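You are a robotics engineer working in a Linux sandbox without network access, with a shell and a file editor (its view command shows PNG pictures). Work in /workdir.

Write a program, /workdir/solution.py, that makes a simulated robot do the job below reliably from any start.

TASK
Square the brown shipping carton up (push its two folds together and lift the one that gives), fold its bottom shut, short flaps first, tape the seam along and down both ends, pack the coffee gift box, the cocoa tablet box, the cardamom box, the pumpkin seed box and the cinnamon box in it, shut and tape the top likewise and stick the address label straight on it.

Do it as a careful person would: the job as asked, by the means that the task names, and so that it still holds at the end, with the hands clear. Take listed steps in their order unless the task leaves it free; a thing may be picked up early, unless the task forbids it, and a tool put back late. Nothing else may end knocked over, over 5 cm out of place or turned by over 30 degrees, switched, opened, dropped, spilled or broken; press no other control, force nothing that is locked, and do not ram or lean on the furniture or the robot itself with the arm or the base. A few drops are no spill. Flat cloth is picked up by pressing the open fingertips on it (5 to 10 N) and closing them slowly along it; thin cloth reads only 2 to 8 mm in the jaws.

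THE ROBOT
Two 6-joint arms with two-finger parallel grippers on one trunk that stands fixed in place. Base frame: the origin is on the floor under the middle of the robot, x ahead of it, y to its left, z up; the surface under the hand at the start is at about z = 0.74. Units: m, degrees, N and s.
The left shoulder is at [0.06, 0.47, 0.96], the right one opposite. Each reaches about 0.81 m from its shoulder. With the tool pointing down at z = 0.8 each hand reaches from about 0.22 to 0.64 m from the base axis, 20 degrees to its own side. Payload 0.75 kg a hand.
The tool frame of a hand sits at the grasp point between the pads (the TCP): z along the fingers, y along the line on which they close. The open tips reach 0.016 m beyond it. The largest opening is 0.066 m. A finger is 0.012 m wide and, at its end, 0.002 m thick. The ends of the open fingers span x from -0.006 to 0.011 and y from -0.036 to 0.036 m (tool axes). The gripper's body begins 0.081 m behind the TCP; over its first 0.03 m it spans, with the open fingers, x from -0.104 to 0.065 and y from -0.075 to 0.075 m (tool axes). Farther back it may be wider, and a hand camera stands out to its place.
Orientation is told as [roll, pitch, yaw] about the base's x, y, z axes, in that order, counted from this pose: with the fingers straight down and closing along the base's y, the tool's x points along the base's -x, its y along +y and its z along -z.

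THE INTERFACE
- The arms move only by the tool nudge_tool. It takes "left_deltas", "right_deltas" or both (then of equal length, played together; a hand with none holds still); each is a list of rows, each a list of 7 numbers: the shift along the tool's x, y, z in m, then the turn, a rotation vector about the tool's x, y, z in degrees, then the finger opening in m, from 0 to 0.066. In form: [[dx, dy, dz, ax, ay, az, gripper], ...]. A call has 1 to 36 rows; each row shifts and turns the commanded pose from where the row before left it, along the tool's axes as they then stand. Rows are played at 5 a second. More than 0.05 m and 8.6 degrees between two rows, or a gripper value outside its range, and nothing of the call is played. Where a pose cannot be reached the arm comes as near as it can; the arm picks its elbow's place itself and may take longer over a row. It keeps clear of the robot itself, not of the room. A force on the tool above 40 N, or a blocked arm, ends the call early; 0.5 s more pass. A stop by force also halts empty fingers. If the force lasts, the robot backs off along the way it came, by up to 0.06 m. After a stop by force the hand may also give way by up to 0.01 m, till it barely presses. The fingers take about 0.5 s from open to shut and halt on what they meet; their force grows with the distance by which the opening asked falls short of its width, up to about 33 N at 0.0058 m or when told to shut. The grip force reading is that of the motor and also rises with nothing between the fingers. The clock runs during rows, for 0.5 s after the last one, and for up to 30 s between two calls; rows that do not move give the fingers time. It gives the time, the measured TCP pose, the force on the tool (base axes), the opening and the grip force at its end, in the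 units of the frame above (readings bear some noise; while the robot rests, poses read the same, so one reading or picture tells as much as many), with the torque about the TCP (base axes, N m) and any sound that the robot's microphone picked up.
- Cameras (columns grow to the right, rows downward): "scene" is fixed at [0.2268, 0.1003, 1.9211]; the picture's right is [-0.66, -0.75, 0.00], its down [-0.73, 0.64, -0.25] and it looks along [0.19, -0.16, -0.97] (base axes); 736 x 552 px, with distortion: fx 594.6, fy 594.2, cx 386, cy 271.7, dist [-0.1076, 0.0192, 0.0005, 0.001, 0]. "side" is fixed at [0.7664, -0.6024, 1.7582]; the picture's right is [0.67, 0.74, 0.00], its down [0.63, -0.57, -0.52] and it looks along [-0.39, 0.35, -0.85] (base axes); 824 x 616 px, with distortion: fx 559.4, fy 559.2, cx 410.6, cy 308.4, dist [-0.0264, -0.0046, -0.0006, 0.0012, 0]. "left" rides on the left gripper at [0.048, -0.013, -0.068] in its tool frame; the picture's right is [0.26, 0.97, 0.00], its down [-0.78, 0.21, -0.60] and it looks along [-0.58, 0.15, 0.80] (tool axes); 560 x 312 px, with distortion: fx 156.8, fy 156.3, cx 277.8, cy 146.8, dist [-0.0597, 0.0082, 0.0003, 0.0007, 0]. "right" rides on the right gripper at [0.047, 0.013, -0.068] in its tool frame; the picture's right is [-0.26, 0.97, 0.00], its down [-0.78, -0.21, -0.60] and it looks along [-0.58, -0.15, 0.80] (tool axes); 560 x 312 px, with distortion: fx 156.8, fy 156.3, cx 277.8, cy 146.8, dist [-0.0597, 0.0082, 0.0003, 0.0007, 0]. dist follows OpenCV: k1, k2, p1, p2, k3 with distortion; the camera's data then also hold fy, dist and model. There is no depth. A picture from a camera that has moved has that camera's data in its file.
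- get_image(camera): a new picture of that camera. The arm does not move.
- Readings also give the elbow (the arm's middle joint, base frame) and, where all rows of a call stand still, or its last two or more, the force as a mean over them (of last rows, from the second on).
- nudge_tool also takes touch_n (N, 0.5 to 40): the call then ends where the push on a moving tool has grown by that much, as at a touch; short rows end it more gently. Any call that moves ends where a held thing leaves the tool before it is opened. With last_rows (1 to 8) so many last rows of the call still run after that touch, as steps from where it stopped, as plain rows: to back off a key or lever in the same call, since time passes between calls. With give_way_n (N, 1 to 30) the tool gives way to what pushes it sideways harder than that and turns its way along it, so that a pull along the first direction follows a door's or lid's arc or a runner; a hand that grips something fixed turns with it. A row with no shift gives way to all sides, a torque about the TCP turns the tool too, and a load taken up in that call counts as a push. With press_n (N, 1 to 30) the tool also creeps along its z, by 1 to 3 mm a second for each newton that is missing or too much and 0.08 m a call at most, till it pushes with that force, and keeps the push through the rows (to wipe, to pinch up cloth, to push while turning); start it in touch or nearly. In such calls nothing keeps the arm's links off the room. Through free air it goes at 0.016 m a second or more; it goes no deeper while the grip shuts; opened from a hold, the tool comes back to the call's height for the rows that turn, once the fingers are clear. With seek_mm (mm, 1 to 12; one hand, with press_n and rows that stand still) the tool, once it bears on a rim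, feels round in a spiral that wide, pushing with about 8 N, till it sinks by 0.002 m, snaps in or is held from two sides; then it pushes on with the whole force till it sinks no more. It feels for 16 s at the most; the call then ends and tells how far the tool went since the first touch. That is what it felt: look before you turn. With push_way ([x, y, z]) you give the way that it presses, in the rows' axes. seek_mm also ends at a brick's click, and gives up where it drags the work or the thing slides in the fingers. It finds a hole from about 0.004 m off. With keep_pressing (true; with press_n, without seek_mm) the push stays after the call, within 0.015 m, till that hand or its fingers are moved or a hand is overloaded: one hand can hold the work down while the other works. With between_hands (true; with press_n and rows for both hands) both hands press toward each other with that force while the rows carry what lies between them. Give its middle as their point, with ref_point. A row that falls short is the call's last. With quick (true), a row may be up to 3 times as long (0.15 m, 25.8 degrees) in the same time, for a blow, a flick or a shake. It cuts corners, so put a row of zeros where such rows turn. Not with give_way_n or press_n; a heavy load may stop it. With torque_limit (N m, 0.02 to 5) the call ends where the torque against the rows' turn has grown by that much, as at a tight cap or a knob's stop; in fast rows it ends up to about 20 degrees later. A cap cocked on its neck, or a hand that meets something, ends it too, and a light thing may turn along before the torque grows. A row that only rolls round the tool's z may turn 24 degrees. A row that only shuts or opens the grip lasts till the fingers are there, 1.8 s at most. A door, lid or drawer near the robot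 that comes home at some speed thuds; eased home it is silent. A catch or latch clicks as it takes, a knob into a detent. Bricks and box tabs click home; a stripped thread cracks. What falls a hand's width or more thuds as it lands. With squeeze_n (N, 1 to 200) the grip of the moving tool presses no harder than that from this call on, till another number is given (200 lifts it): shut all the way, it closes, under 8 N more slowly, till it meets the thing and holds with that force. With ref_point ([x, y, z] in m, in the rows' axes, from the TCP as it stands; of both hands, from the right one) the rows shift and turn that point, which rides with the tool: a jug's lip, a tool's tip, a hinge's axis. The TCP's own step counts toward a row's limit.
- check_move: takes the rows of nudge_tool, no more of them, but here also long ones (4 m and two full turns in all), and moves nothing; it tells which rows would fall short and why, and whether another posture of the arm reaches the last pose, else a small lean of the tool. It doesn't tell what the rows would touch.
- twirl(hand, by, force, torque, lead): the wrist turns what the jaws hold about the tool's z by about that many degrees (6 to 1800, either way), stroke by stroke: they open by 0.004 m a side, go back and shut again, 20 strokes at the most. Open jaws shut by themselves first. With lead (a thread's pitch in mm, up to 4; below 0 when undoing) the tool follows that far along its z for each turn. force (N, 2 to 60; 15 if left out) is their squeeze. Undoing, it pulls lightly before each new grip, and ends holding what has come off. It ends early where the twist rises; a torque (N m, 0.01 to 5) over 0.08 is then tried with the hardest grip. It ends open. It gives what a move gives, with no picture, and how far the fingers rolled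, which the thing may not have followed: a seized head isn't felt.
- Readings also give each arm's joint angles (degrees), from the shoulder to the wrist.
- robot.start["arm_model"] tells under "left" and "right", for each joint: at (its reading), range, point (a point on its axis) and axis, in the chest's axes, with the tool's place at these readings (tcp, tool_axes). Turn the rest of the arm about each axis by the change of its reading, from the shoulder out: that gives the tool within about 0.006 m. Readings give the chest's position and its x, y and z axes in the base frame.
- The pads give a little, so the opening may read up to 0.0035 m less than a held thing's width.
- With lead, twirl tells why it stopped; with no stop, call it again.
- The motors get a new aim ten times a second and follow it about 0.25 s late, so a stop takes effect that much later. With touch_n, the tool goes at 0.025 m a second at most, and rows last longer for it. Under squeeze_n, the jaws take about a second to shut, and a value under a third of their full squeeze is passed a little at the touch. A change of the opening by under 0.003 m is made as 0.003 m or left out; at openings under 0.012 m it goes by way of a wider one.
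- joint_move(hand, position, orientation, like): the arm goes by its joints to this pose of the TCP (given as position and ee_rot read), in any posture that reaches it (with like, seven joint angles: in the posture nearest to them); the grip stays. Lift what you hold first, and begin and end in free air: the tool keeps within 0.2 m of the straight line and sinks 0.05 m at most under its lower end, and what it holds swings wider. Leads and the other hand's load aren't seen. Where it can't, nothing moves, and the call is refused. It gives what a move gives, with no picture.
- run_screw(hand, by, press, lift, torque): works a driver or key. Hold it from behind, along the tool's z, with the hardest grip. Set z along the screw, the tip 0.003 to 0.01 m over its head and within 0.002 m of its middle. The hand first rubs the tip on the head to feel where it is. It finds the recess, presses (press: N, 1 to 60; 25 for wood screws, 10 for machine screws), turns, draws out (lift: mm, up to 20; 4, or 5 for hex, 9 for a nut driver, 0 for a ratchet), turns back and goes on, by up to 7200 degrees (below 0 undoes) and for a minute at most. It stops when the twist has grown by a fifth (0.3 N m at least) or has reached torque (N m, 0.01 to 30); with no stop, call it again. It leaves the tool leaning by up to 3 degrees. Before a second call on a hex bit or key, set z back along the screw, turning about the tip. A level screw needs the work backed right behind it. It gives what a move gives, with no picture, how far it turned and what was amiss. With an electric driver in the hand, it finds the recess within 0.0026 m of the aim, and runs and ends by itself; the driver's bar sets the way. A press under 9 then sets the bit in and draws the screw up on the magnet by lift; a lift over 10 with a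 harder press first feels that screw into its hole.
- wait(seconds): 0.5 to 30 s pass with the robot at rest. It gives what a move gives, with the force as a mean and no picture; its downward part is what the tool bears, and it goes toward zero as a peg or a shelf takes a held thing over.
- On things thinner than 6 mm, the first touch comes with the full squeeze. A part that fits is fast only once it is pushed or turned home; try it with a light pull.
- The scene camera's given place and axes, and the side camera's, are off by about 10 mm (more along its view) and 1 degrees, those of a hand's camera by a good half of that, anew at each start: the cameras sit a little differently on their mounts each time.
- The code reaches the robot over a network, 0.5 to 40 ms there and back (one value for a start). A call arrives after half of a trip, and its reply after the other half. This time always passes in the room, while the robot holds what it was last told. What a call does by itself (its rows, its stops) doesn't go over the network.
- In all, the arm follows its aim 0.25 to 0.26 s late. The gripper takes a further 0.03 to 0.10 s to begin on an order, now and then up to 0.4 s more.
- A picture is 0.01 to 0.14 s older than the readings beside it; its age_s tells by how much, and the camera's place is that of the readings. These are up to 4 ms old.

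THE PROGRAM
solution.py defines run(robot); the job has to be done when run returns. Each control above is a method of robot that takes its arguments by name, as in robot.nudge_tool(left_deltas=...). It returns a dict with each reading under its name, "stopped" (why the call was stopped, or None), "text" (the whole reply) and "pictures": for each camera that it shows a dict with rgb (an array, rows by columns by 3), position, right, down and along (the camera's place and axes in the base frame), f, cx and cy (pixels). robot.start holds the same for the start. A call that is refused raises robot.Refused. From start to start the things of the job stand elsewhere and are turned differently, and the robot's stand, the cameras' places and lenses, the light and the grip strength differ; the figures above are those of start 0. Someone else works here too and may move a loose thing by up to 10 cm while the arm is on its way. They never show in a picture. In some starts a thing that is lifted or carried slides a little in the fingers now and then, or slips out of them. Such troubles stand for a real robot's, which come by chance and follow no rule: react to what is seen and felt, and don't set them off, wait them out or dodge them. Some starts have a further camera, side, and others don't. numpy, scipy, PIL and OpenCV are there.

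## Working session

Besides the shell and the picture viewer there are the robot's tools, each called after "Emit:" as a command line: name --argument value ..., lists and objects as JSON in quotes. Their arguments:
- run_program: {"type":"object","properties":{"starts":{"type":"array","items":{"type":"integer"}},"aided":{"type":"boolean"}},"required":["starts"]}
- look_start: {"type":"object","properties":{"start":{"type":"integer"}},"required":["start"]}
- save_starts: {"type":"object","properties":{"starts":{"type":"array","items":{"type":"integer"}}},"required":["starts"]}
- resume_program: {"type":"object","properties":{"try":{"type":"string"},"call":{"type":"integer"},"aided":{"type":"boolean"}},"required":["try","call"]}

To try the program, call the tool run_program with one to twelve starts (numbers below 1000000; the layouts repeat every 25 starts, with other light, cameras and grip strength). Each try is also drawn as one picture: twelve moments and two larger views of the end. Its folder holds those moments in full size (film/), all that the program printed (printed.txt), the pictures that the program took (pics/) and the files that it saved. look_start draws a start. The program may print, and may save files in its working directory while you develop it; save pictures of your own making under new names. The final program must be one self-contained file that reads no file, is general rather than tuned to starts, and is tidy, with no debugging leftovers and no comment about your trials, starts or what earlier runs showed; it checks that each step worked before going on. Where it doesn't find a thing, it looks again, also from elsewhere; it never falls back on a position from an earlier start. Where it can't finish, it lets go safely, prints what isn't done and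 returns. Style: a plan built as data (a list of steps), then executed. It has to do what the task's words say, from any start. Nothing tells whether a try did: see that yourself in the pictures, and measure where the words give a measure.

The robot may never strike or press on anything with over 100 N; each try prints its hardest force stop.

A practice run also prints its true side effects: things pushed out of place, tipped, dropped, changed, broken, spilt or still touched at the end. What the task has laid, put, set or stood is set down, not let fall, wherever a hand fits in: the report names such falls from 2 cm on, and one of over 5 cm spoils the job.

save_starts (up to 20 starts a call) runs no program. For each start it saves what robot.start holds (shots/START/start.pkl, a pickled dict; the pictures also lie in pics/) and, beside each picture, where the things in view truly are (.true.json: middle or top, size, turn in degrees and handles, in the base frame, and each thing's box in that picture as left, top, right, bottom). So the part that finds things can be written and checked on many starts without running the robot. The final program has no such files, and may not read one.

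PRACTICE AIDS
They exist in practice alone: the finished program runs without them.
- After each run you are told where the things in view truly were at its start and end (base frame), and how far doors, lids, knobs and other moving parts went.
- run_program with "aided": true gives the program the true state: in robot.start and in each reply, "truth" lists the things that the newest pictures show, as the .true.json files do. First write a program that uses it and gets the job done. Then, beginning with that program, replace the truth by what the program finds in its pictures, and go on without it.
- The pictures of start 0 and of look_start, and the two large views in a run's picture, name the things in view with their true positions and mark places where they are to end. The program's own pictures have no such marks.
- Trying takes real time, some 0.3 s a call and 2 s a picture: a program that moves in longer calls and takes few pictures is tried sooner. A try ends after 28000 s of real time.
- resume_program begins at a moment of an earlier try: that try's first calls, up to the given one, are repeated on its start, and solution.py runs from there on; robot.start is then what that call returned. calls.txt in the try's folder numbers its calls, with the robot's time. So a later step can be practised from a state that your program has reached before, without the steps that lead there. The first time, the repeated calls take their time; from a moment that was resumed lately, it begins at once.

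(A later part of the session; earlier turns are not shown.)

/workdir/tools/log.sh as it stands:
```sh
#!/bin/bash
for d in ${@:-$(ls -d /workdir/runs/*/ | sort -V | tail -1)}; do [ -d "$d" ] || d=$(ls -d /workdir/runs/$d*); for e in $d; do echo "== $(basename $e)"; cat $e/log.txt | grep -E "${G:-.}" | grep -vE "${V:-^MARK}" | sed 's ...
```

```bash
cd /workdir && V=xx tools/log.sh
```

```text
== 073_start4
MARK 175 flip1
squeezed 180 | [476 45 886] lag [7 10 -2] F [9 6 -6] | [408 -119 888] lag [2 -4 0] F [-10 -13 7]
 180 th=92 c [422 -28 876] yaw=156.6 bb=90 fb=90 lb=92 rb=92 lag [7 10 -2] [2 -4 0]
rolled 181 | [458 53 991] lag [7 11 -3] F [17 2 -5] | [395 -113 990] lag [3 -4 -4] F [-3 -9 -9]
 181 th=92 c [417 -26 969] yaw=157.7 tilt=35 bb=90 fb=90 lb=92 rb=92 lag [7 11 -3] [3 -4 -4]
rolled 182 | [421 68 918] lag [7 12 4] F [6 10 3] | [366 -102 913] lag [3 -3 -1] F [0 -7 4]
 182 th=92 o [374 -101 886] yaw=-17.6 tilt=87 bb=90 fb=90 lb=91 rb=91 lag [7 12 4] [3 -3 -1]
down 183 | [420 67 890] lag [6 11 3] F [-7 16 4] | [365 -102 886] lag [1 -4 -1] F [-9 -15 8]
 183 th=92 o [378 -103 866] yaw=-18.1 tilt=88 bb=90 fb=90 lb=90 rb=90 lag [6 11 3] [1 -4 -1]
 seen 189 [400 -22] [162 90 90 89 90 90] err [27 83] yaw -0.0 th -2.0 match 0.52 0.69 0.66
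done 1s 189 th=92 o [374 -105 864] yaw=-17.7 tilt=88 bb=90 fb=90 rb=90 lag [-5 2 0] [-2 0 -2]
MARK 189 flip2
squeezed 193 | [467 55 887] lag [7 11 1] F [-10 16 6] | [417 -116 890] lag [6 -5 3] F [-10 -18 8]
 193 th=92 o [381 -102 868] yaw=-17.1 tilt=89 bb=90 fb=90 rb=90 lag [7 11 1] [6 -5 3]
rolled 194 | [449 65 1004] lag [10 11 -7] F [16 4 -5] | [387 -102 1010] lag [4 -3 -1] F [5 -6 -5]
 194 th=92 o [372 -94 970] yaw=-20.2 tilt=90 bb=90 fb=90 rb=90 lag [10 11 -7] [4 -3 -1]
rolled 195 | [406 86 872] lag [7 12 -1] F [8 11 2] | [334 -78 867] lag [-1 -3 -5] F [-10 -15 7]
 195 th=92 c [386 0 824] yaw=-21.6 tilt=15 bb=90 fb=90 rb=90 lag [7 12 -1] [-1 -3 -5]
down 196 | [408 86 829] lag [9 12 0] F [-2 14 5] | [334 -77 827] lag [-1 -2 -2] F [-10 -16 12]
 196 th=92 c [398 -6 795] yaw=-22.8 tilt=2 bb=90 fb=90 lb=90 rb=90 lag [9 12 0] [-1 -2 -2]
 seen 202 [391 -7] [158 90 2 -1 -1 4] err [-3 0] yaw -0.1 th -2.0 match 0.72 0.91 0.80
done 1s 202 th=92 c [395 -8 792] yaw=-21.8 lag [-2 1 -2] [-1 1 0]
MARK 202 end
```

```bash
cd /workdir; ls; wc -l src/*.py dev/*.py; cat solution.py; cat src/a_geometry.py src/b_motion.py
```

```text
dev
pics
runs
shots
solution.py
src
start0
tmp
tools
   154 src/a_geometry.py
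   305 src/b_motion.py
   281 src/c_sight.py
   127 src/d_things.py
   141 src/e_job.py
   110 src/f_square.py
   103 src/g_fold.py
   135 src/h_tape.py
    36 src/i_pack.py
    16 src/z_plan.py
    51 dev/clash.py
   166 dev/core0.py
    85 dev/fold.py
    72 dev/geo.py
    61 dev/gunlab.py
    23 dev/gunx.py
   171 dev/h.py
    55 dev/lab.py
    20 dev/shots.py
    37 dev/sqx.py
    46 dev/truth.py
  2195 total
exec(open('/workdir/dev/h.py').read())
def run(robot):
    drive(robot,PLAN[10:],('069_start4',175))
"""Assembles a flat shipping carton, packs five boxes in it, tapes it shut and labels it.

Lengths are in metres and angles in degrees, in the robot's base frame.
"""
import re
from collections import namedtuple
from functools import partial

import cv2
import numpy as np
from scipy import ndimage
from scipy.optimize import least_squares
from scipy.spatial import cKDTree
from scipy.spatial.transform import Rotation

# --------------------------------------------------------------------------- geometry

X, Y, Z = np.eye(3)
DOWN = np.diag([-1.0, 1.0, -1.0])  # tool axes with the fingers straight down
TABLE = 0.74
TIP = 0.016  # the fingertips reach this far beyond the tool's centre point
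OPEN = 0.066

Pose = namedtuple("Pose", "p R gap", defaults=(None, None))  # None keeps that part as it is


class Trouble(Exception):
    """A step did not work."""


def require(condition, complaint):
    if not condition:
        raise Trouble(complaint)


def vec(*values):
    return np.array(values, float)


def norm(v):
    return float(np.linalg.norm(v))


def unit(v):
    return np.asarray(v, float) / norm(v)


def sin(angle):
    return np.sin(np.radians(angle))


def cos(angle):
    return np.cos(np.radians(angle))


def tan(angle):
    return np.tan(np.radians(angle))


def wrap(angle, period=360):
    return (angle + period / 2) % period - period / 2


def heading(yaw):
    return vec(cos(yaw), sin(yaw), 0)


def yaw_of(v):
    return float(np.degrees(np.arctan2(v[1], v[0])))


def flat(p):
    return vec(p[0], p[1], 0)


def rot_x(a):
    return np.array([[1, 0, 0], [0, cos(a), -sin(a)], [0, sin(a), cos(a)]])


def rot_y(a):
    return np.array([[cos(a), 0, sin(a)], [0, 1, 0], [-sin(a), 0, cos(a)]])


def rot_z(a):
    return np.array([[cos(a), -sin(a), 0], [sin(a), cos(a), 0], [0, 0, 1]])


def rotvec(R):
    return Rotation.from_matrix(R).as_rotvec(degrees=True)


def rotation(v):
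    return cv2.Rodrigues(np.radians(np.asarray(v, float)))[0]


def aim(z, x=None, y=None):
    """Tool axes with the fingers along z and the tool's x (or y) as near as can be to x (or y)."""
    z = unit(z)
    if y is None:
        y = np.cross(z, x)
    y = unit(y - z * (z @ y))
    return np.column_stack([np.cross(y, z), y, z])


def pointing(yaw, pitch, flip=1):
    """Tool axes pointing toward yaw and pitch below level, the fingers side by side."""
    return aim(heading(yaw) * cos(pitch) - Z * sin(pitch), y=flip * heading(yaw + 90))


def tips_at(point, R, gap=None):
    return Pose(point - TIP * R[:, 2], R, gap)


def backed(pose, distance, gap=None):
    """The pose drawn back along its fingers."""
    return Pose(pose.p - distance * pose.R[:, 2], pose.R, pose.gap if gap is None else gap)


def shifted(pose, offset, gap=None):
    return Pose(pose.p + offset, pose.R, pose.gap if gap is None else gap)


def between(a, b, share):
    return Pose(a.p + (b.p - a.p) * share, a.R @ rotation(rotvec(a.R.T @ b.R) * share), b.gap)


def ramp(value, low, high):
    return np.clip((value - low) / (high - low), 0, 1)


def grid(*ranges):
    return np.stack(np.meshgrid(*ranges, indexing="ij"), -1).reshape(-1, len(ranges))


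def block(centre, axes, half):
    """A cuboid as four rows: its centre and its three half edges."""
    return np.vstack([centre, (axes * half).T])


def span(low, high):
    return block(np.add(low, high) / 2, np.eye(3), np.abs(np.subtract(high, low)) / 2)


def placed(blocks, origin, axes):
    blocks = np.asarray(blocks) @ axes.T
    blocks[:, 0] += origin
    return blocks


class Guess:
    """Numbers that pictures are to pin down, and how far off they may be beforehand."""

    def __init__(self, value, spread):
        self.value, self.prior, self.spread = vec(*value), vec(*value), vec(*spread)


# --------------------------------------------------------------------------- arms

SIDES = ("left", "right")
JOINT_MIN = vec(-175, -104, 2, -175, -105, -175)
JOINT_MAX = vec(175, 70, 178, 175, 126, 175)
ELBOW = vec(0.06, 0, 0.3)  # from the shoulder, with the upper arm upright
FOREARM = 0.3
HAND = 0.1997  # from the wrist to the tool's centre point
REACH = 0.565  # the wrist is kept this near to the shoulder
FRICTION = vec(0.15, 0.8, 0.36, 0.12, 0.17, 0.2)  # how far each joint trails its command
SAG_WRIST = vec(0, 2.7, 0.8, 0, 0, 0)  # how far it sags for each metre of lever to the wrist
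SAG_HAND = vec(0, 0.7, 1.0, 1.8, 1.5, 0)  # and from there to the fingers
ROWS_PER_CALL = 36
Posture = namedtuple("Posture", "q gap", defaults=(OPEN,))
PARKED = Posture((-55, -40, 120, 0, 90, 0))  # out of the scene camera's view of the table


def hand_blocks(gap):
    """Fingers, then the body of a hand, in the tool's axes."""
    fingers = [span((-wide, way * gap / 2, start), (wide, way * (gap / 2 + thick), end)) for way in (1, -1)
               for wide, thick, start, end in ((0.011, 0.008, 0, TIP), (0.019, 0.018, -0.025, 0), (0.029, 0.028, -0.08, -0.025))]
    return np.array(fingers + [span((-0.025, -0.075, -0.107), (0.025, 0.075, -0.081)),
                               span((-0.113, -0.023, -0.145), (-0.04, 0.023, -0.098)),
                               span((0.03, -0.03, -0.1), (0.065, 0.03, -0.075)),
                               span((-0.045, -0.03, -0.235), (0.035, 0.03, -0.1))])


def link_block(start, end, across, half):
    return block((start + end) / 2, aim(end - start, y=across), (half, half, norm(end - start) / 2 + half))


class Arm:
    """One arm: its kinematics, its readings and what it has been told."""

    def __init__(self, side):
        self.side = side
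        self.sign = 1 if side == "right" else -1
        self.shoulder = vec(0.06, -0.47 * self.sign, 0.96)
        self.offsets = Guess([0] * 6, [1.5, 1, 1.5, 2.5, 2.5, 2.5])  # of the joints from their readings
        self.seat = Guess([0] * 6, [0.007, 0.007, 0.004, 0.25, 0.25, 0.01])  # shift and tilt of the shoulder
        self.mount = Guess([0] * 6, [0.004, 0.004, 0.006, 0.6, 0.6, 0.6])  # shift and turn of the hand camera
        self.told = self.q = self.gap = None  # as read
        self.goal_q = self.goal_gap = None  # where it is meant to be
        self.sent = None  # the commanded pose that brings it there
        self.way = np.zeros(6)  # in which sense each joint moved last
        self.trim = np.zeros(6)  # what a load adds to the joints' sag
        self.adrift = False  # whether the robot's command may differ from the one sent

    def read(self, reply):
        angles = Rotation.from_euler("xyz", reply[self.side + "_ee_rot"], degrees=True)
        self.told = Pose(vec(*reply[self.side + "_position"]), angles.as_matrix() @ DOWN)
        self.q = np.delete(vec(*reply[self.side + "_joint angles"]), 2)
        self.gap = reply[self.side + "_finger_gap"]

    @property
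    def pose(self):
        return self.corrected(self.told, self.q)

    @property
    def goal(self):
        return self.pose_at(self.goal_q, self.goal_gap)

    @property
    def tips(self):
        return self.pose.p + TIP * self.pose.R[:, 2]

    @property
    def lag(self):
        """How far the tool stands off its goal, which is how hard it presses."""
        return self.pose.p - self.goal.p

    def ideal(self, q):
        """Elbow, wrist and tool points from the shoulder, the tool's axes and the joints' axes of a faultless arm."""
        s = self.sign
        turret = rot_z(s * q[0])
        forearm = turret @ rot_y(q[1] + q[2])
        twisted = forearm @ rot_z(s * q[3])
        R = twisted @ rot_y(q[4]) @ rot_z(s * q[5])
        elbow = turret @ rot_y(q[1]) @ ELBOW
        wrist = elbow + FOREARM * forearm[:, 2]
        axes = np.array([s * Z, turret[:, 1], turret[:, 1], s * forearm[:, 2], twisted[:, 1], s * R[:, 2]])
        return np.array([elbow, wrist, wrist + HAND * R[:, 2]]), R, axes

    def links(self, q):
        """Elbow, wrist and tool points and the tool's axes when the joints read q."""
        points, R, _ = self.ideal(q + self.offsets.value)
        tilt = rotation(self.seat.value[3:])
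        return points @ tilt.T + self.shoulder + self.seat.value[:3], tilt @ R

    def pose_at(self, q, gap=None):
        points, R = self.links(q)
        return Pose(points[2], R, gap)

    def corrected(self, told, q):
        (points, R, _), real = self.ideal(q), self.pose_at(q)
        return Pose(real.p + told.p - self.shoulder - points[2], real.R @ R.T @ told.R)

    def blocks(self, q, gap):
        """The hand's blocks, then forearm and upper arm."""
        (elbow, wrist, tool), R = self.links(q)
        across = heading(self.sign * q[0] + 90)
        return np.vstack([placed(hand_blocks(gap), tool, R),
                          [link_block(elbow, wrist, across, 0.033), link_block(self.shoulder, elbow, across, 0.04)]])

    def reach(self, pose):
        return norm(pose.p - HAND * pose.R[:, 2] - self.shoulder - self.seat.value[:3])

    def eased(self, pose):
        """The pose, leaned about its fingertips as far toward the shoulder as it takes to reach it."""
        if self.reach(pose) <= REACH:
            return pose
        fingers, length = pose.R[:, 2], HAND + TIP
        tips = pose.p + TIP * fingers
        ray = tips - self.shoulder - self.seat.value[:3]
        most = np.arccos(min((ray @ ray + length ** 2 - REACH ** 2) / (2 * norm(ray) * length), 1))
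        lean = np.degrees(np.arccos(fingers @ unit(ray)) - most)
        return tips_at(tips, rotation(lean * unit(np.cross(fingers, ray))) @ pose.R, pose.gap)

    def joints_for(self, pose, near=None):
        """Joint readings for the pose, with the wrist nearest to near or least twisted; None if it is too far away."""
        s, tilt = self.sign, rotation(self.seat.value[3:])
        w = (pose.p - HAND * pose.R[:, 2] - self.shoulder - self.seat.value[:3]) @ tilt
        upper, slant = norm(ELBOW), np.degrees(np.arctan2(ELBOW[0], ELBOW[2]))
        c = (w @ w - upper ** 2 - FOREARM ** 2) / (2 * upper * FOREARM)
        if abs(c) > 1:
            return None
        bend = np.degrees(np.arccos(c))
        lean = np.degrees(np.arctan2(np.hypot(w[0], w[1]), w[2])
                          - np.arctan2(FOREARM * sin(bend), upper + FOREARM * c))
        M = (tilt @ rot_z(yaw_of(w)) @ rot_y(lean + bend)).T @ pose.R
        twist, roll = yaw_of(M[:, 2]), yaw_of((-M[2, 0], M[2, 1]))
        pitch = np.degrees(np.arccos(np.clip(M[2, 2], -1, 1)))
        arm = (s * yaw_of(w), lean - slant, bend + slant)
        both = (vec(*arm, s * twist, pitch, s * roll), vec(*arm, s * twist + 180, -pitch, s * roll + 180))
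        return min((wrap(q - self.offsets.value) for q in both),
                   key=lambda q: abs(q[3]) + 10 * max(-35 - q[4], 0) if near is None else np.abs(wrap(q - near))[3:].sum())

    def ways_along(self, path):
        """With the wrist bent either way: how far the joints keep off their limits along the poses, and the first posture."""
        path = [self.eased(pose) for pose in path]
        q = self.joints_for(path[0])
        for angles in ([q], [self.joints_for(path[0], wrap(q + (0, 0, 0, 180, -2 * q[4], 180)))]):
            for pose in path[1:]:
                angles.append(angles[-1] + wrap(self.joints_for(pose, angles[-1]) - angles[-1]))
            yield np.minimum(angles - JOINT_MIN, JOINT_MAX - angles)[:, 3:].min(), Posture(tuple(angles[0]), path[0].gap)

    def start_of(self, path):
        return max(self.ways_along(path))[1]

    def can_reach(self, pose, margin=4, reach=0.585):
        return self.reach(pose) < reach and within_limits(self.joints_for(pose), margin)

    def command_for(self, q, way):
        """The pose to command so that the soft joints come to rest at q."""
        (elbow, wrist, tool), _, axes = self.ideal(q)
        hubs = np.array([0 * Z, 0 * Z, elbow, wrist, wrist, wrist])
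        lift = SAG_WRIST * np.cross(axes, wrist - hubs)[:, 2] + SAG_HAND * np.cross(axes, tool - wrist)[:, 2]
        points, R, _ = self.ideal(np.clip(q + lift + FRICTION * way + self.trim, JOINT_MIN + 0.5, JOINT_MAX - 0.5))
        return Pose(self.shoulder + points[2], R)

    def row_to(self, q, gap):
        """The next row of a nudge, which takes the arm on to the joint angles q."""
        self.way = np.clip(self.way + (q - self.goal_q) / 0.15, -1, 1)
        self.goal_q, self.goal_gap = q, gap
        new, old = self.command_for(q, self.way), self.sent
        shift, turn = old.R.T @ (new.p - old.p), rotvec(old.R.T @ new.R)
        shift *= min(1, 0.049 / max(norm(shift), 1e-9))
        turn *= min(1, 8.5 / max(norm(turn), 1e-9))
        self.sent = Pose(old.p + old.R @ shift, old.R @ rotation(turn))
        return [*map(float, shift), *map(float, turn), float(np.clip(gap, 0, OPEN))]

    def rest_where_it_is(self, gap):
        """After a stop the robot's command is the pose at which it stands."""
        self.goal_q, self.goal_gap, self.sent, self.adrift = self.q, gap, self.told, True


def within_limits(q, margin=0):
    return q is not None and bool((q > JOINT_MIN + margin).all() and (q < JOINT_MAX - margin).all())


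class Rig:
    """Moves both arms along paths of poses."""

    def __init__(self, robot):
        self.robot = robot
        self.arms = {side: Arm(side) for side in SIDES}
        self.left, self.right = self.arms.values()
        self.sounds = []
        for arm in self.arms.values():
            arm.read(robot.start)
            arm.rest_where_it_is(OPEN)

    def call(self, name, **arguments):
        reply = getattr(self.robot, name)(**arguments)
        if "left_position" in reply:
            for arm in self.arms.values():
                arm.read(reply)
        for heard in re.findall(r"heard: (.*)", reply["text"]):
            self.sounds += re.findall(r"\w+", heard)
        return reply

    def anchor(self, side):
        """Tell an arm in free air its pose outright, as rows only ever add to the pose commanded before."""
        arm = self.arms[side]
        if arm.adrift:
            pose = arm.command_for(arm.goal_q, arm.way)
            angles = Rotation.from_matrix(pose.R @ DOWN).as_euler("xyz", degrees=True)
            try:
                self.call("joint_move", hand=side, position=pose.p.tolist(), orientation=angles.tolist(),
                          like=np.insert(arm.goal_q, 2, 0).tolist())
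                arm.sent, arm.adrift = pose, False
            except self.robot.Refused:
                pass

    def plan(self, paths, step, turn, by_joints):
        """Joint angles and finger openings, row by row, for paths that both arms follow together."""
        rows = {side: [] for side in paths}
        here = {side: (self.arms[side].goal, self.arms[side].goal_q) for side in paths}
        for index in range(max(map(len, paths.values()))):
            legs, count = {}, 1
            for side, path in paths.items():
                arm, (start, q0) = self.arms[side], here[side]
                end = path[min(index, len(path) - 1)]
                if isinstance(end, Posture):
                    end, q1 = arm.pose_at(vec(*end.q), end.gap), vec(*end.q)
                else:
                    end = arm.eased(Pose(*(old if new is None else new for old, new in zip(start, end))))
                    q1 = arm.joints_for(end)
                if by_joints and not within_limits(q1):
                    raise Trouble(f"the {side} arm cannot reach {end.p.round(2)}")
                samples = [arm.pose_at(q) for q in np.linspace(q0, q1, 13)] if by_joints else [start, end]
                pace = max(max(norm(b.p - a.p) / step, norm(rotvec(a.R.T @ b.R)) / turn)
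                           for a, b in zip(samples, samples[1:]))
                count = max(count, int(np.ceil(max(pace * (len(samples) - 1), by_joints and np.abs(q1 - q0).max() / 12))))
                legs[side] = start, end, q0, q1
            for side, (start, end, q0, q1) in legs.items():
                q = q0
                for share in np.arange(1, count + 1) / count:
                    q = q0 + (q1 - q0) * share if by_joints else self.arms[side].joints_for(between(start, end, share), q)
                    if not within_limits(q) or rows[side] and np.abs(q - rows[side][-1][0]).max() > 90:
                        raise Trouble(f"the {side} arm cannot follow the way to {end.p.round(2)}")
                    rows[side].append((q, end.gap))
                here[side] = end, q
        return rows

    def play(self, rows):
        """Play planned rows; returns why the robot stopped, or None."""
        while len(next(iter(rows.values()))):
            deltas = {side + "_deltas": [self.arms[side].row_to(*row) for row in part[:ROWS_PER_CALL]]
                      for side, part in rows.items()}
            stopped, done = self.call("nudge_tool", **deltas)["stopped"], ROWS_PER_CALL
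            if stopped:
                at = re.search(r"row (\d+)", stopped)
                done = min(int(at.group(1)) if at else done, len(next(iter(deltas.values()))))
                for side, part in rows.items():
                    self.arms[side].rest_where_it_is(part[max(done - 1, 0)][1])
                if "left the tool" not in stopped:
                    return stopped
                rows = {side: part[:done] + part[max(done - 1, 0):] for side, part in rows.items()}
            rows = {side: part[done:] for side, part in rows.items()}
        return None

    def move(self, left=None, right=None, step=0.025, turn=6, rest=1, by_joints=False):
        """Move to a pose or through a list of poses, by at most step and turn a row, and rest some rows."""
        paths = {side: path if isinstance(path, list) else [path]
                 for side, path in zip(SIDES, (left, right)) if path is not None}
        rows = self.plan(paths, step, turn, by_joints)
        return self.play({side: part + part[-1:] * rest for side, part in rows.items()})

    def swing(self, left=None, right=None):
        """Move through free air by the joints."""
        stopped = self.move(left, right, step=0.04, turn=8, rest=2, by_joints=True)
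        require(not stopped, f"an arm was stopped on its way: {stopped}")
        for side, path in zip(SIDES, (left, right)):
            if path is not None:
                self.anchor(side)

    def swing_one(self, arm, path):
        self.swing(**{arm.side: path})

    def follow(self, pairs, **pace):
        """Move both hands through a list of pairs of poses."""
        return self.move(*map(list, zip(*pairs)), **pace)

    def back_off(self, distance, gap=None):
        self.move(*(backed(arm.goal, distance, gap) for arm in self.arms.values()))

    def grip(self, rest=4, **gaps):
        self.move(**{side: Pose(None, None, gap) for side, gap in gaps.items()}, rest=rest)

    def settle(self, *sides, tries=2):
        """In free air, take out what the arms stand off their goals."""
        for _ in range(tries):
            rows = {}
            for side in sides or SIDES:
                arm = self.arms[side]
                error = arm.goal_q - arm.q
                if norm(arm.lag) > 0.0015 or np.abs(error[3:]).max() > 0.7:
                    arm.trim = np.clip(arm.trim + error, -4, 4)
                    arm.way = np.where(np.abs(error) > 0.12, np.sign(error), arm.way)
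                    rows[side] = [(arm.goal_q, arm.goal_gap)] * 2
            if rows:
                self.play(rows)
```

```bash
cd /workdir; cat src/c_sight.py src/d_things.py
```

```text
# --------------------------------------------------------------------------- pictures

WORK_AREA = grid(np.arange(0.3, 0.72, 0.01), np.arange(-0.65, 0.65, 0.01), [TABLE])


def covers(blocks, eye, rays):
    """Whether each ray from the eye meets any of the blocks."""
    hit = np.zeros(len(rays), bool)
    for centre, inverse in zip(blocks[:, 0], np.linalg.inv(blocks[:, 1:])):
        start, way = ((eye - centre) @ inverse)[:, None], inverse.T @ rays.T + 1e-12
        one, other = (-1 - start) / way, (1 - start) / way
        hit |= np.maximum(np.minimum(one, other).max(0), 0) < np.maximum(one, other).min(0)
    return hit


class View:
    """One picture, its camera, and its colours told relative to the blue of the table."""

    def __init__(self, picture, arm, guesses):
        self.rgb = picture["rgb"].astype(np.float32)
        self.focal = vec(picture["f"], picture.get("fy", picture["f"]))
        self.centre = vec(picture["cx"], picture["cy"])
        self.dist = vec(*picture.get("dist", [0] * 5))
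        self.given = Pose(vec(*picture["position"]), np.array([picture["right"], picture["down"], picture["along"]]).T)
        self.arm, self.guesses = arm, guesses
        if arm:
            self.told, self.q, self.gap = arm.told, arm.q, arm.gap
            self.given = Pose((self.given.p - arm.told.p) @ arm.told.R, arm.told.R.T @ self.given.R)
        self.state = self.tool = self.eye = self.axes = self.colours = None
        self.shades = {}
        self.place()

    def place(self):
        """Put the camera where the guesses have it: the first moves it on its mount, the last with its hand."""
        state = np.concatenate([guess.value for guess in self.guesses])
        if not np.array_equal(state, self.state):
            self.state, self.eye, self.axes = state, self.given.p + state[:3], rotation(state[3:6]) @ self.given.R
            if self.arm:
                p, R, _ = self.arm.corrected(self.told, self.q)
                self.tool = Pose(p + state[-6:-3], rotation(state[-3:]) @ R)
                self.eye, self.axes = self.tool.p + self.tool.R @ self.eye, self.tool.R @ self.axes

    def project(self, points):
        local = (points - self.eye) @ self.axes
        x, y = np.clip(local[..., :2] / np.maximum(local[..., 2:], 1e-3), -3.5, 3.5).T
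        k1, k2, p1, p2, k3 = self.dist
        r = x * x + y * y
        radial = 1 + r * (k1 + r * (k2 + r * k3))
        return np.array([x * radial + 2 * p1 * x * y + p2 * (r + 2 * x * x),
                         y * radial + p1 * (r + 2 * y * y) + 2 * p2 * x * y]).T * self.focal + self.centre

    def rays(self, pixels):
        ideal = ((np.asarray(pixels, float) - self.centre) / self.focal).reshape(-1, 1, 2)
        plain = cv2.undistortPointsIter(ideal, np.eye(3), self.dist, None, None, (cv2.TERM_CRITERIA_COUNT, 20, 0))
        return np.insert(plain[:, 0], 2, 1, axis=1) @ self.axes.T

    def sample(self, image, pixels):
        """The image's values at pixels, given as an array of rows of points."""
        return np.concatenate([cv2.remap(image, np.float32(pixels[at:at + 30000]), None, cv2.INTER_LINEAR)
                               for at in range(0, len(pixels), 30000)])

    def hide(self, blocks):
        """Note which pixels the blocks stand before."""
        height, width = self.rgb.shape[:2]
        pixels = grid(np.arange(2, height, 4), np.arange(2, width, 4))[:, ::-1]
        covered = covers(blocks, self.eye, self.rays(pixels)).reshape(len(range(2, height, 4)), -1)
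        clear = cv2.resize(np.float32(~covered), (width, height))
        clear[[0, -1]] = clear[:, [0, -1]] = 0
        self.shades["clear"] = cv2.erode(np.float32(clear > 0.5), np.ones((7, 7)))

    def shows(self, points):
        ahead = (points - self.eye) @ self.axes[:, 2] > 0.02
        return ahead & (self.sample(self.shades["clear"], self.project(points)[:, None])[:, 0] > 0.5)

    def balance(self, table=None):
        """Tell each pixel's log red and log blue over green and its light relative to the table's; returns these."""
        logs = np.log(cv2.GaussianBlur(self.rgb, (0, 0), 0.7) + 8)
        colours = np.dstack([logs[..., 0] - logs[..., 1], logs[..., 2] - logs[..., 1], logs.mean(2)])
        shown = WORK_AREA[self.shows(WORK_AREA)]
        if len(shown) > 100:
            seen = self.sample(colours, self.project(shown)[:, None])[:, 0]
            seen = seen[seen[:, 2] > np.percentile(seen[:, 2], 90) - 0.8]
            blueness = seen[:, 1] - seen[:, 0]
            if table is None:
                table = np.median(seen[blueness > np.percentile(blueness, 85) - 0.15], axis=0)
            alike = seen[np.linalg.norm(seen[:, :2] - table[:2], axis=1) < 0.12]
            if len(alike) > 30:
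                table = vec(*table[:2], np.median(alike[:, 2]))
        self.colours = np.float32(colours - table)
        return table

    def shade(self, name):
        """How much each pixel is of the named colour, from 0 to 1."""
        if name not in self.shades:
            self.shades[name] = 1 - self.shade(name[4:]) if name.startswith("not ") \
                else np.float32(COLOURS[name](*self.colours.transpose(2, 0, 1)))
        return self.shades[name]


COLOURS = {
    "table": lambda red, blue, light: (ramp(np.abs(red - blue + 0.04 + 0.05 * light), 0.2, 0.13) * ramp(np.abs(red + blue), 0.17, 0.09)
                                       * ramp(light, -1.4, -1.1)),
    "card": lambda red, blue, light: (ramp(red - blue, 0.3, 0.45) * ramp(red - blue, 1.6, 1.35) * ramp(red, -0.05, 0.05)
                                      * ramp(blue + 0.6 * red, 0.05, -0.05) * ramp(light, -1.5, -1.2)),
    "red": lambda red, blue, light: ramp(red + 0.6 * blue, 0.35, 0.55),
    "tape": lambda red, blue, light: ramp(red - blue, 0.85, 1.15),
    "dark": lambda red, blue, light: ramp(light, -0.55, -0.85),
    "white": lambda red, blue, light: ramp(light, -0.25, 0.05) * ramp(red - blue, 0.06, 0.12) * ramp(red - blue, 0.62, 0.5),
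}


class Shape(Guess):
    """A thing made of blocks, which follow from some numbers; the first three are x, y and yaw."""

    def __init__(self, build, colours, value, spread):
        super().__init__(value, spread)
        self.build, self.colours, self.built = build, colours, (None, None)

    @property
    def blocks(self):
        if self.built[0] != tuple(self.value):
            self.built = tuple(self.value), self.build(*self.value)
        return self.built[1]

    @property
    def centre(self):
        return flat(self.value)

    @property
    def yaw(self):
        return self.value[2]

    def outline(self, view, spacing=0.008):
        """A function that gives points along its outline in the view; their tangents, and the way outward."""
        blocks, index, local, along = self.blocks, [], [], []
        for number, lengths in enumerate(np.linalg.norm(blocks[:, 1:], axis=2)):
            for axis, count in enumerate((2 * lengths / spacing).astype(int)):
                for corner in ((1, 1), (1, -1), (-1, 1), (-1, -1)):
                    local += [(1, *corner[:axis], (2 * k + 1) / count - 1, *corner[axis:]) for k in range(count)]
                index += [number] * 4 * count
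                along += [axis + 1] * 4 * count
        index, local = np.array(index), np.array(local)
        points, tangents = np.einsum("nk,nkd->nd", local, blocks[index]), blocks[index, along]
        rays = points - view.eye
        aside = np.cross(rays, tangents)
        aside /= np.linalg.norm(aside, axis=1)[:, None]
        hair = aside * np.linalg.norm(rays, axis=1)[:, None] * 0.4 / view.focal[0]
        this, that = covers(blocks, view.eye, rays + hair), covers(blocks, view.eye, rays - hair)
        keep = (this != that) & view.shows(points)
        index, local = index[keep], local[keep]
        return (lambda: np.einsum("nk,nkd->nd", local, self.blocks[index]), tangents[keep],
                np.where(this[:, None], -aside, aside)[keep])


class Fingers:
    """The outline of the open fingers in their own hand's camera, the nearer finger first."""
    colours = ("dark", "not dark")
    CORNERS = np.array([[(0.0143, 0.0415, -0.009), (0.0084, 0.0325, TIP), (-0.0028, 0.033, TIP), (-0.017, 0.0368, -0.024)],
                        [(0.0155, -0.0352, -0.009), (0.008, -0.0325, TIP), (-0.0024, -0.033, TIP), (-0.0016, -0.0267, -0.024)]])

    def outline(self, view):
        corners, steps = self.CORNERS * (1, view.arm.sign, 1), np.r_[0:0.9:12j, 1.25:1.75:4j, 2.08:2.99:14j]
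        tangents = np.diff(corners, axis=1)[:, steps.astype(int)]
        points = corners[:, steps.astype(int)] + tangents * (steps % 1)[:, None]
        outward = points - corners.mean(1, keepdims=True)
        return (lambda: view.tool.p + points.reshape(-1, 3) @ view.tool.R.T,
                tangents.reshape(-1, 3) @ view.tool.R.T, outward.reshape(-1, 3) @ view.tool.R.T)


class Sighting:
    """The places where a view shows the edges of a shape, looked for within reach pixels of its outline."""

    def __init__(self, view, shape, reach):
        view.place()
        self.view, self.shape = view, shape
        self.points, tangents, outward = shape.outline(view)
        self.found = np.zeros(len(tangents), bool)
        self.normals = self.places = np.zeros((0, 2))
        if len(tangents):
            pixels, ahead, beside = (view.project(self.points() + 0.002 * way) for way in (0, tangents, outward))
            normals = (ahead - pixels)[:, ::-1] * (1, -1)
            normals *= (np.sign((normals * (beside - pixels)).sum(1)) / (np.linalg.norm(normals, axis=1) + 1e-12))[:, None]
            self.look_along(pixels, normals, reach)

    def look_along(self, pixels, normals, reach):
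        view, offsets = self.view, np.arange(-reach - 5, reach + 5.1, 0.5)
        lines = pixels[:, None] + offsets[:, None] * normals[:, None]
        inside, outside = (ndimage.uniform_filter1d(view.sample(view.shade(name), lines), 5, axis=1)
                           for name in self.shape.colours)
        merit = inside[:, 5:-15] * outside[:, 16:-4] * (1 - 0.5 * outside[:, 5:-15])
        best = np.argmax(merit * (1 - 0.25 * np.abs(offsets[10:-10]) / reach)
                         + 0.1 * (outside[:, 12:-8] - outside[:, 8:-12]), axis=1)
        places = pixels + offsets[best + 10, None] * normals
        for _ in range(2):
            profile = view.sample(view.rgb, places[:, None] + np.arange(-3, 3.1, 0.5)[:, None] * normals[:, None])
            profile -= profile[:, -2:].mean(1, keepdims=True)
            contrast = profile[:, :2].mean(1)
            share = np.einsum("nkc,nc->nk", profile, contrast) / ((contrast ** 2).sum(1)[:, None] + 1)
            places += (0.5 * np.clip(share, 0, 1).sum(1, keepdims=True) - 3.25) * normals
        self.found = (merit[np.arange(len(best)), best] > 0.45) & (np.linalg.norm(contrast, axis=1) > 12)
        self.normals, self.places = normals[self.found], places[self.found]

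    def misses(self):
        """By how many pixels the outline lies outside the edges found for it."""
        self.view.place()
        return ((self.view.project(self.points()[self.found]) - self.places) * self.normals).sum(1)


def fit(pairs, guesses, reaches):
    """Adjust the guesses till, for each pair of view and shape, the outline lies on the edges; returns the sightings."""
    columns = [(guess, k) for guess in guesses for k in np.flatnonzero(guess.spread)]
    spread = vec(*(guess.spread[k] for guess, k in columns))
    for reach in reaches:
        sightings = [Sighting(view, shape, reach) for view, shape in pairs]
        for scale in (reach / 3, reach / 6):
            misses = [sighting.misses() for sighting in sightings]
            slopes = [np.zeros((len(part), len(columns))) for part in misses]
            for column, (guess, k) in enumerate(columns):
                guess.value[k] += 0.01 * guess.spread[k]
                for sighting, part, slope in zip(sightings, misses, slopes):
                    if len(part) and (guess is sighting.shape or guess in sighting.view.guesses):
                        slope[:, column] = (sighting.misses() - part) / 0.01
                guess.value[k] -= 0.01 * guess.spread[k]
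            misses, slopes = np.concatenate(misses), np.vstack(slopes)
            drift, step = vec(*(guess.value[k] - guess.prior[k] for guess, k in columns)) / spread, 0 * spread
            for _ in range(5):
                weighted = slopes.T / (1 + ((misses + slopes @ step) / max(scale, 0.5)) ** 2) / max(reach / 4, 1) ** 2
                step = -np.linalg.solve(weighted @ slopes + np.eye(len(columns)), weighted @ misses + drift)
            for (guess, k), change in zip(columns, step * spread):
                guess.value[k] += change
    return sightings


def match(sightings):
    """The share of the outline in sight that lies on edges."""
    return sum((np.abs(s.misses()) < 1.2).sum() for s in sightings) / (sum(len(s.found) for s in sightings) + 4)


def laid(points, places):
    """For each place (x, y, yaw) the points turned and shifted to it."""
    spots = (points[:, 0] + 1j * points[:, 1]) * np.exp(1j * np.radians(places[:, 2:])) + places[:, :1] + 1j * places[:, 1:2]
    return np.dstack([spots.real, spots.imag, np.broadcast_to(points[:, 2], spots.shape)])


def evidence(view, name, points):
    """How much the view has the colour at rows of points, on average for each row; hidden points count as a third."""
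    clear = view.shades["clear"]
    return view.sample(view.shade(name) * clear + (1 - clear) / 3 - 1 / 3, view.project(points)).mean(1) + 1 / 3


def likelihoods(view, shape, places, grain):
    """For each place, how well the colours on both sides of the shape's outline suit its standing there."""
    shown, view.shades["clear"] = view.shades["clear"], np.ones_like(view.shades["clear"])
    points, _, outward = shape.outline(view)
    view.shades["clear"] = shown
    every = max(len(outward) // 40, 1)
    return sum(evidence(view, name, laid(((points() + way * grain * outward - shape.centre) @ rot_z(shape.yaw))[::every], places))
               for name, way in zip(shape.colours, (-1, 1))) / 2


class Eyes:
    """Takes pictures and keeps what is known of the cameras."""

    def __init__(self, rig):
        self.rig = rig
        self.scene = Guess([0] * 6, [0.008, 0.008, 0.012, 0.7, 0.7, 0.7])
        self.tables = {}  # the table's colour in each camera

    def look(self, camera="scene"):
        return self.view(camera, self.rig.call("get_image", camera=camera)["pictures"][camera])

    def view(self, camera, picture):
        own = self.rig.arms.get(camera)
        slack = Guess([0] * 6, [0.0007] * 3 + [0.12] * 3)
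        view = View(picture, own, [own.mount, own.offsets, own.seat, slack] if own else [self.scene])
        view.hide(np.vstack([arm.blocks(arm.q, arm.gap)[np.r_[:6, 11] if arm is own else slice(None)]
                             for arm in self.rig.arms.values()]))
        self.tables[camera] = view.balance(self.tables.get(camera))
        return view


# --------------------------------------------------------------------------- the things of the job

LENGTH, WIDTH, FLAP, SHEET = 0.24, 0.17, 0.085, 0.0035  # the carton
LONG_HINGE, SHORT_HINGE = 0.051, 0.047  # from the middle of its walls
ON_FLAPS = TABLE + LONG_HINGE + FLAP  # the level of that middle, as the carton stands
ON_END = TABLE + (LENGTH + SHEET) / 2
ON_BOTTOM = TABLE + LONG_HINGE + SHEET / 2
Box = namedtuple("Box", "size colour")  # the colour is the mean of its top
BOXES = {"coffee gift box": Box((0.1, 0.054, 0.04), (-0.1, -0.33, -0.08)),
         "cardamom box": Box((0.07, 0.046, 0.03), (-0.18, -0.16, 0.07)),
         "pumpkin seed box": Box((0.075, 0.048, 0.032), (0.12, -0.47, 0.28)),
         "cinnamon box": Box((0.09, 0.04, 0.028), (0.42, -0.42, 0.11)),
         "cocoa tablet box": Box((0.095, 0.052, 0.036), (0.37, -0.3, -0.17))}
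LOOSE = (0.03, 0.03, 10)  # how far a thing may be off the place where it is looked for


def carton_blocks(opening, bottom_flaps=(0,) * 4, top_flaps=(0,) * 4):
    """Walls and flaps about the front wall's middle: x toward the top, y along that wall and z toward the back wall."""
    side = vec(0, -cos(opening), sin(opening))
    walls = ((0 * Y, Y, LENGTH, LONG_HINGE), (WIDTH * side, -Y, LENGTH, LONG_HINGE),
             ((WIDTH * side - LENGTH * Y) / 2, -side, WIDTH, SHORT_HINGE),
             ((WIDTH * side + LENGTH * Y) / 2, side, WIDTH, SHORT_HINGE))
    blocks = []
    for (middle, along, length, hinge), *angles in zip(walls, bottom_flaps, top_flaps):
        inward = vec(0, -along[2], along[1])
        blocks.append([middle, hinge * X, length / 2 * along, SHEET / 2 * inward])
        for way, angle in zip((-X, X), angles):
            out, face = way * cos(angle) + inward * sin(angle), inward * cos(angle) - way * sin(angle)
            blocks.append([middle + hinge * way + FLAP / 2 * out, FLAP / 2 * out, (length / 2 - 0.002) * along,
                           SHEET / 2 * face])
    return np.array(blocks)


def lying_carton(x, y, yaw, opening):
    return placed(carton_blocks(opening), vec(x, y, TABLE + SHEET / 2), rot_z(yaw))


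def standing_carton(level, x, y, yaw, opening, *upper_flaps):
    """The carton with the middle of its walls at that level."""
    along, across = heading(yaw), heading(yaw - 90)
    front = vec(x, y, level) - WIDTH / 2 * heading(yaw + opening - 180)
    axes = np.column_stack([-along, -Z, across] if level == ON_END else [-Z, along, across])
    return placed(carton_blocks(opening, upper_flaps, (90 if level == ON_BOTTOM else 0,) * 4), front, axes)


class Site(namedtuple("Site", "centre yaw level opening", defaults=(90,))):
    """Where the carton stands; 'along' runs with its seam and 'across' toward its back wall."""
    along = property(lambda self: heading(self.yaw))
    across = property(lambda self: heading(self.yaw + self.opening - 180))

    def at(self, along, across, up):
        return self.centre + along * self.along + across * self.across + (self.level + up) * Z

    def shape(self, flaps, doubt=(0.02, 0.02, 6, 3, 4, 4, 4, 4)):
        """The carton there, with its upper flaps (front, back, right, left) folded in by these angles."""
        return Shape(partial(standing_carton, self.level), ("card", "not card"),
                     (*self.centre[:2], self.yaw, self.opening, *flaps), doubt)


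def clearance(blocks, obstacles, shifts=np.zeros((1, 3))):
    """For each shift of the blocks, how far they keep from the obstacles that stand as high; negative if they overlap."""
    ways = np.array([heading(yaw) for yaw in range(0, 360, 10)] + [-Z]).T
    own, other = (way * part[:, 0] @ ways + np.abs(part[:, 1:] @ ways).sum(1) for way, part in ((1, blocks), (-1, obstacles)))
    return -(own[:, None] + other + (shifts @ ways)[:, None, None]).min(3).max((1, 2))


def disc_blocks(centre, radius, half_height):
    return [block(centre, rot_z(turn), (radius * cos(11.25), radius * sin(11.25), half_height))
            for turn in np.arange(0, 180, 22.5)]


# The tape gun about the middle of its handle: x toward the roller, z along the roll's axis.
GUN_REDS = np.array([span((-0.062, -0.01, -0.0135), (0.062, 0.01, 0.0135)), *disc_blocks(vec(0.1245, 0.024, 0.023), 0.0385, 0.001)])
GUN_TAPE = np.array([span((0.17, -0.044, -0.024), (0.246, -0.012, 0.024)), *disc_blocks(vec(0.1245, 0.024, 0), 0.054, 0.024)])
GUN_BULK = np.array([GUN_REDS[0], span((0.07, -0.028, -0.029), (0.178, 0.076, 0.029)), span((0.178, -0.04, -0.029), (0.242, 0.01, 0.029))])
GUN_LEVEL = TABLE + 0.029


def lying_gun(x, y, yaw, blocks=GUN_REDS):
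    return placed(blocks, vec(x, y, GUN_LEVEL), rot_z(yaw))


def lying_box(size, x, y, yaw):
    return block(vec(x, y, TABLE + size[2] / 2), rot_z(yaw), vec(*size) / 2)[None]


def lying_label(x, y, yaw):
    return block(vec(x, y, 0.815), rot_z(yaw), (0.057, 0.038, 0.0002))[None]


def standing_feeder(x, y, yaw):
    return placed([span((-0.085, -0.06, 0), (0.033, 0.06, 0.075))], vec(x, y, TABLE), rot_z(yaw))


def put(shape, place):
    shape.value[:len(place)] = shape.prior[:len(place)] = place


def search(view, shape, spots, yaws, grain, colour=None):
    """Put the shape at that one of the spots and yaws which suits the view best, and fit it there."""
    if len(spots):
        places = np.c_[np.repeat(spots[:, :2], len(yaws), axis=0), np.tile(yaws, len(spots))]
        scores = likelihoods(view, shape, places, grain)
        if colour:
            top = shape.blocks[0]
            face = grid(*[np.linspace(-0.85, 0.85, 9)] * 2) @ top[1:3] @ rot_z(shape.yaw) + (top[0, 2] + top[3, 2]) * Z
            mean = view.sample(view.colours, view.project(laid(face, places))).mean(1)
            scores -= 0.02 * np.minimum((((mean - colour) / (0.07, 0.07, 0.2)) ** 2).sum(1), 40)
        put(shape, places[np.argmax(scores)])
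    return match(fit([(view, shape)], [shape], (8, 4, 3)))


def spots_of(view, colour, z, taken, near_edge, step=0.008):
    """Points at the height z over the table, round which the view has the colour and none of the blocks taken."""
    spots = grid(np.arange(near_edge + 0.01, 0.78, step), np.arange(-0.7, 0.7, step), [z])
    spots = spots[evidence(view, colour, spots[:, None] + grid([-0.007, 0, 0.007], [-0.007, 0, 0.007], [0])) > 0.7]
    spots = spots[evidence(view, "table", spots[:, None] + [0.1 * heading(yaw) for yaw in range(0, 360, 20)]) > 0.25]
    return spots[~covers(np.vstack(taken), view.eye, spots - view.eye)]


def table_edge(view):
    """The x at which the table begins."""
    xs = np.arange(0.4, 0.18, -0.002)
    blue = view.sample(view.shade("table"), view.project(grid(xs, np.arange(-0.55, 0.55, 0.02), [TABLE]).reshape(len(xs), -1, 3)))
    return xs[np.argmax(np.append(blue.mean(1)[:-1] < 0.15, True))]
```

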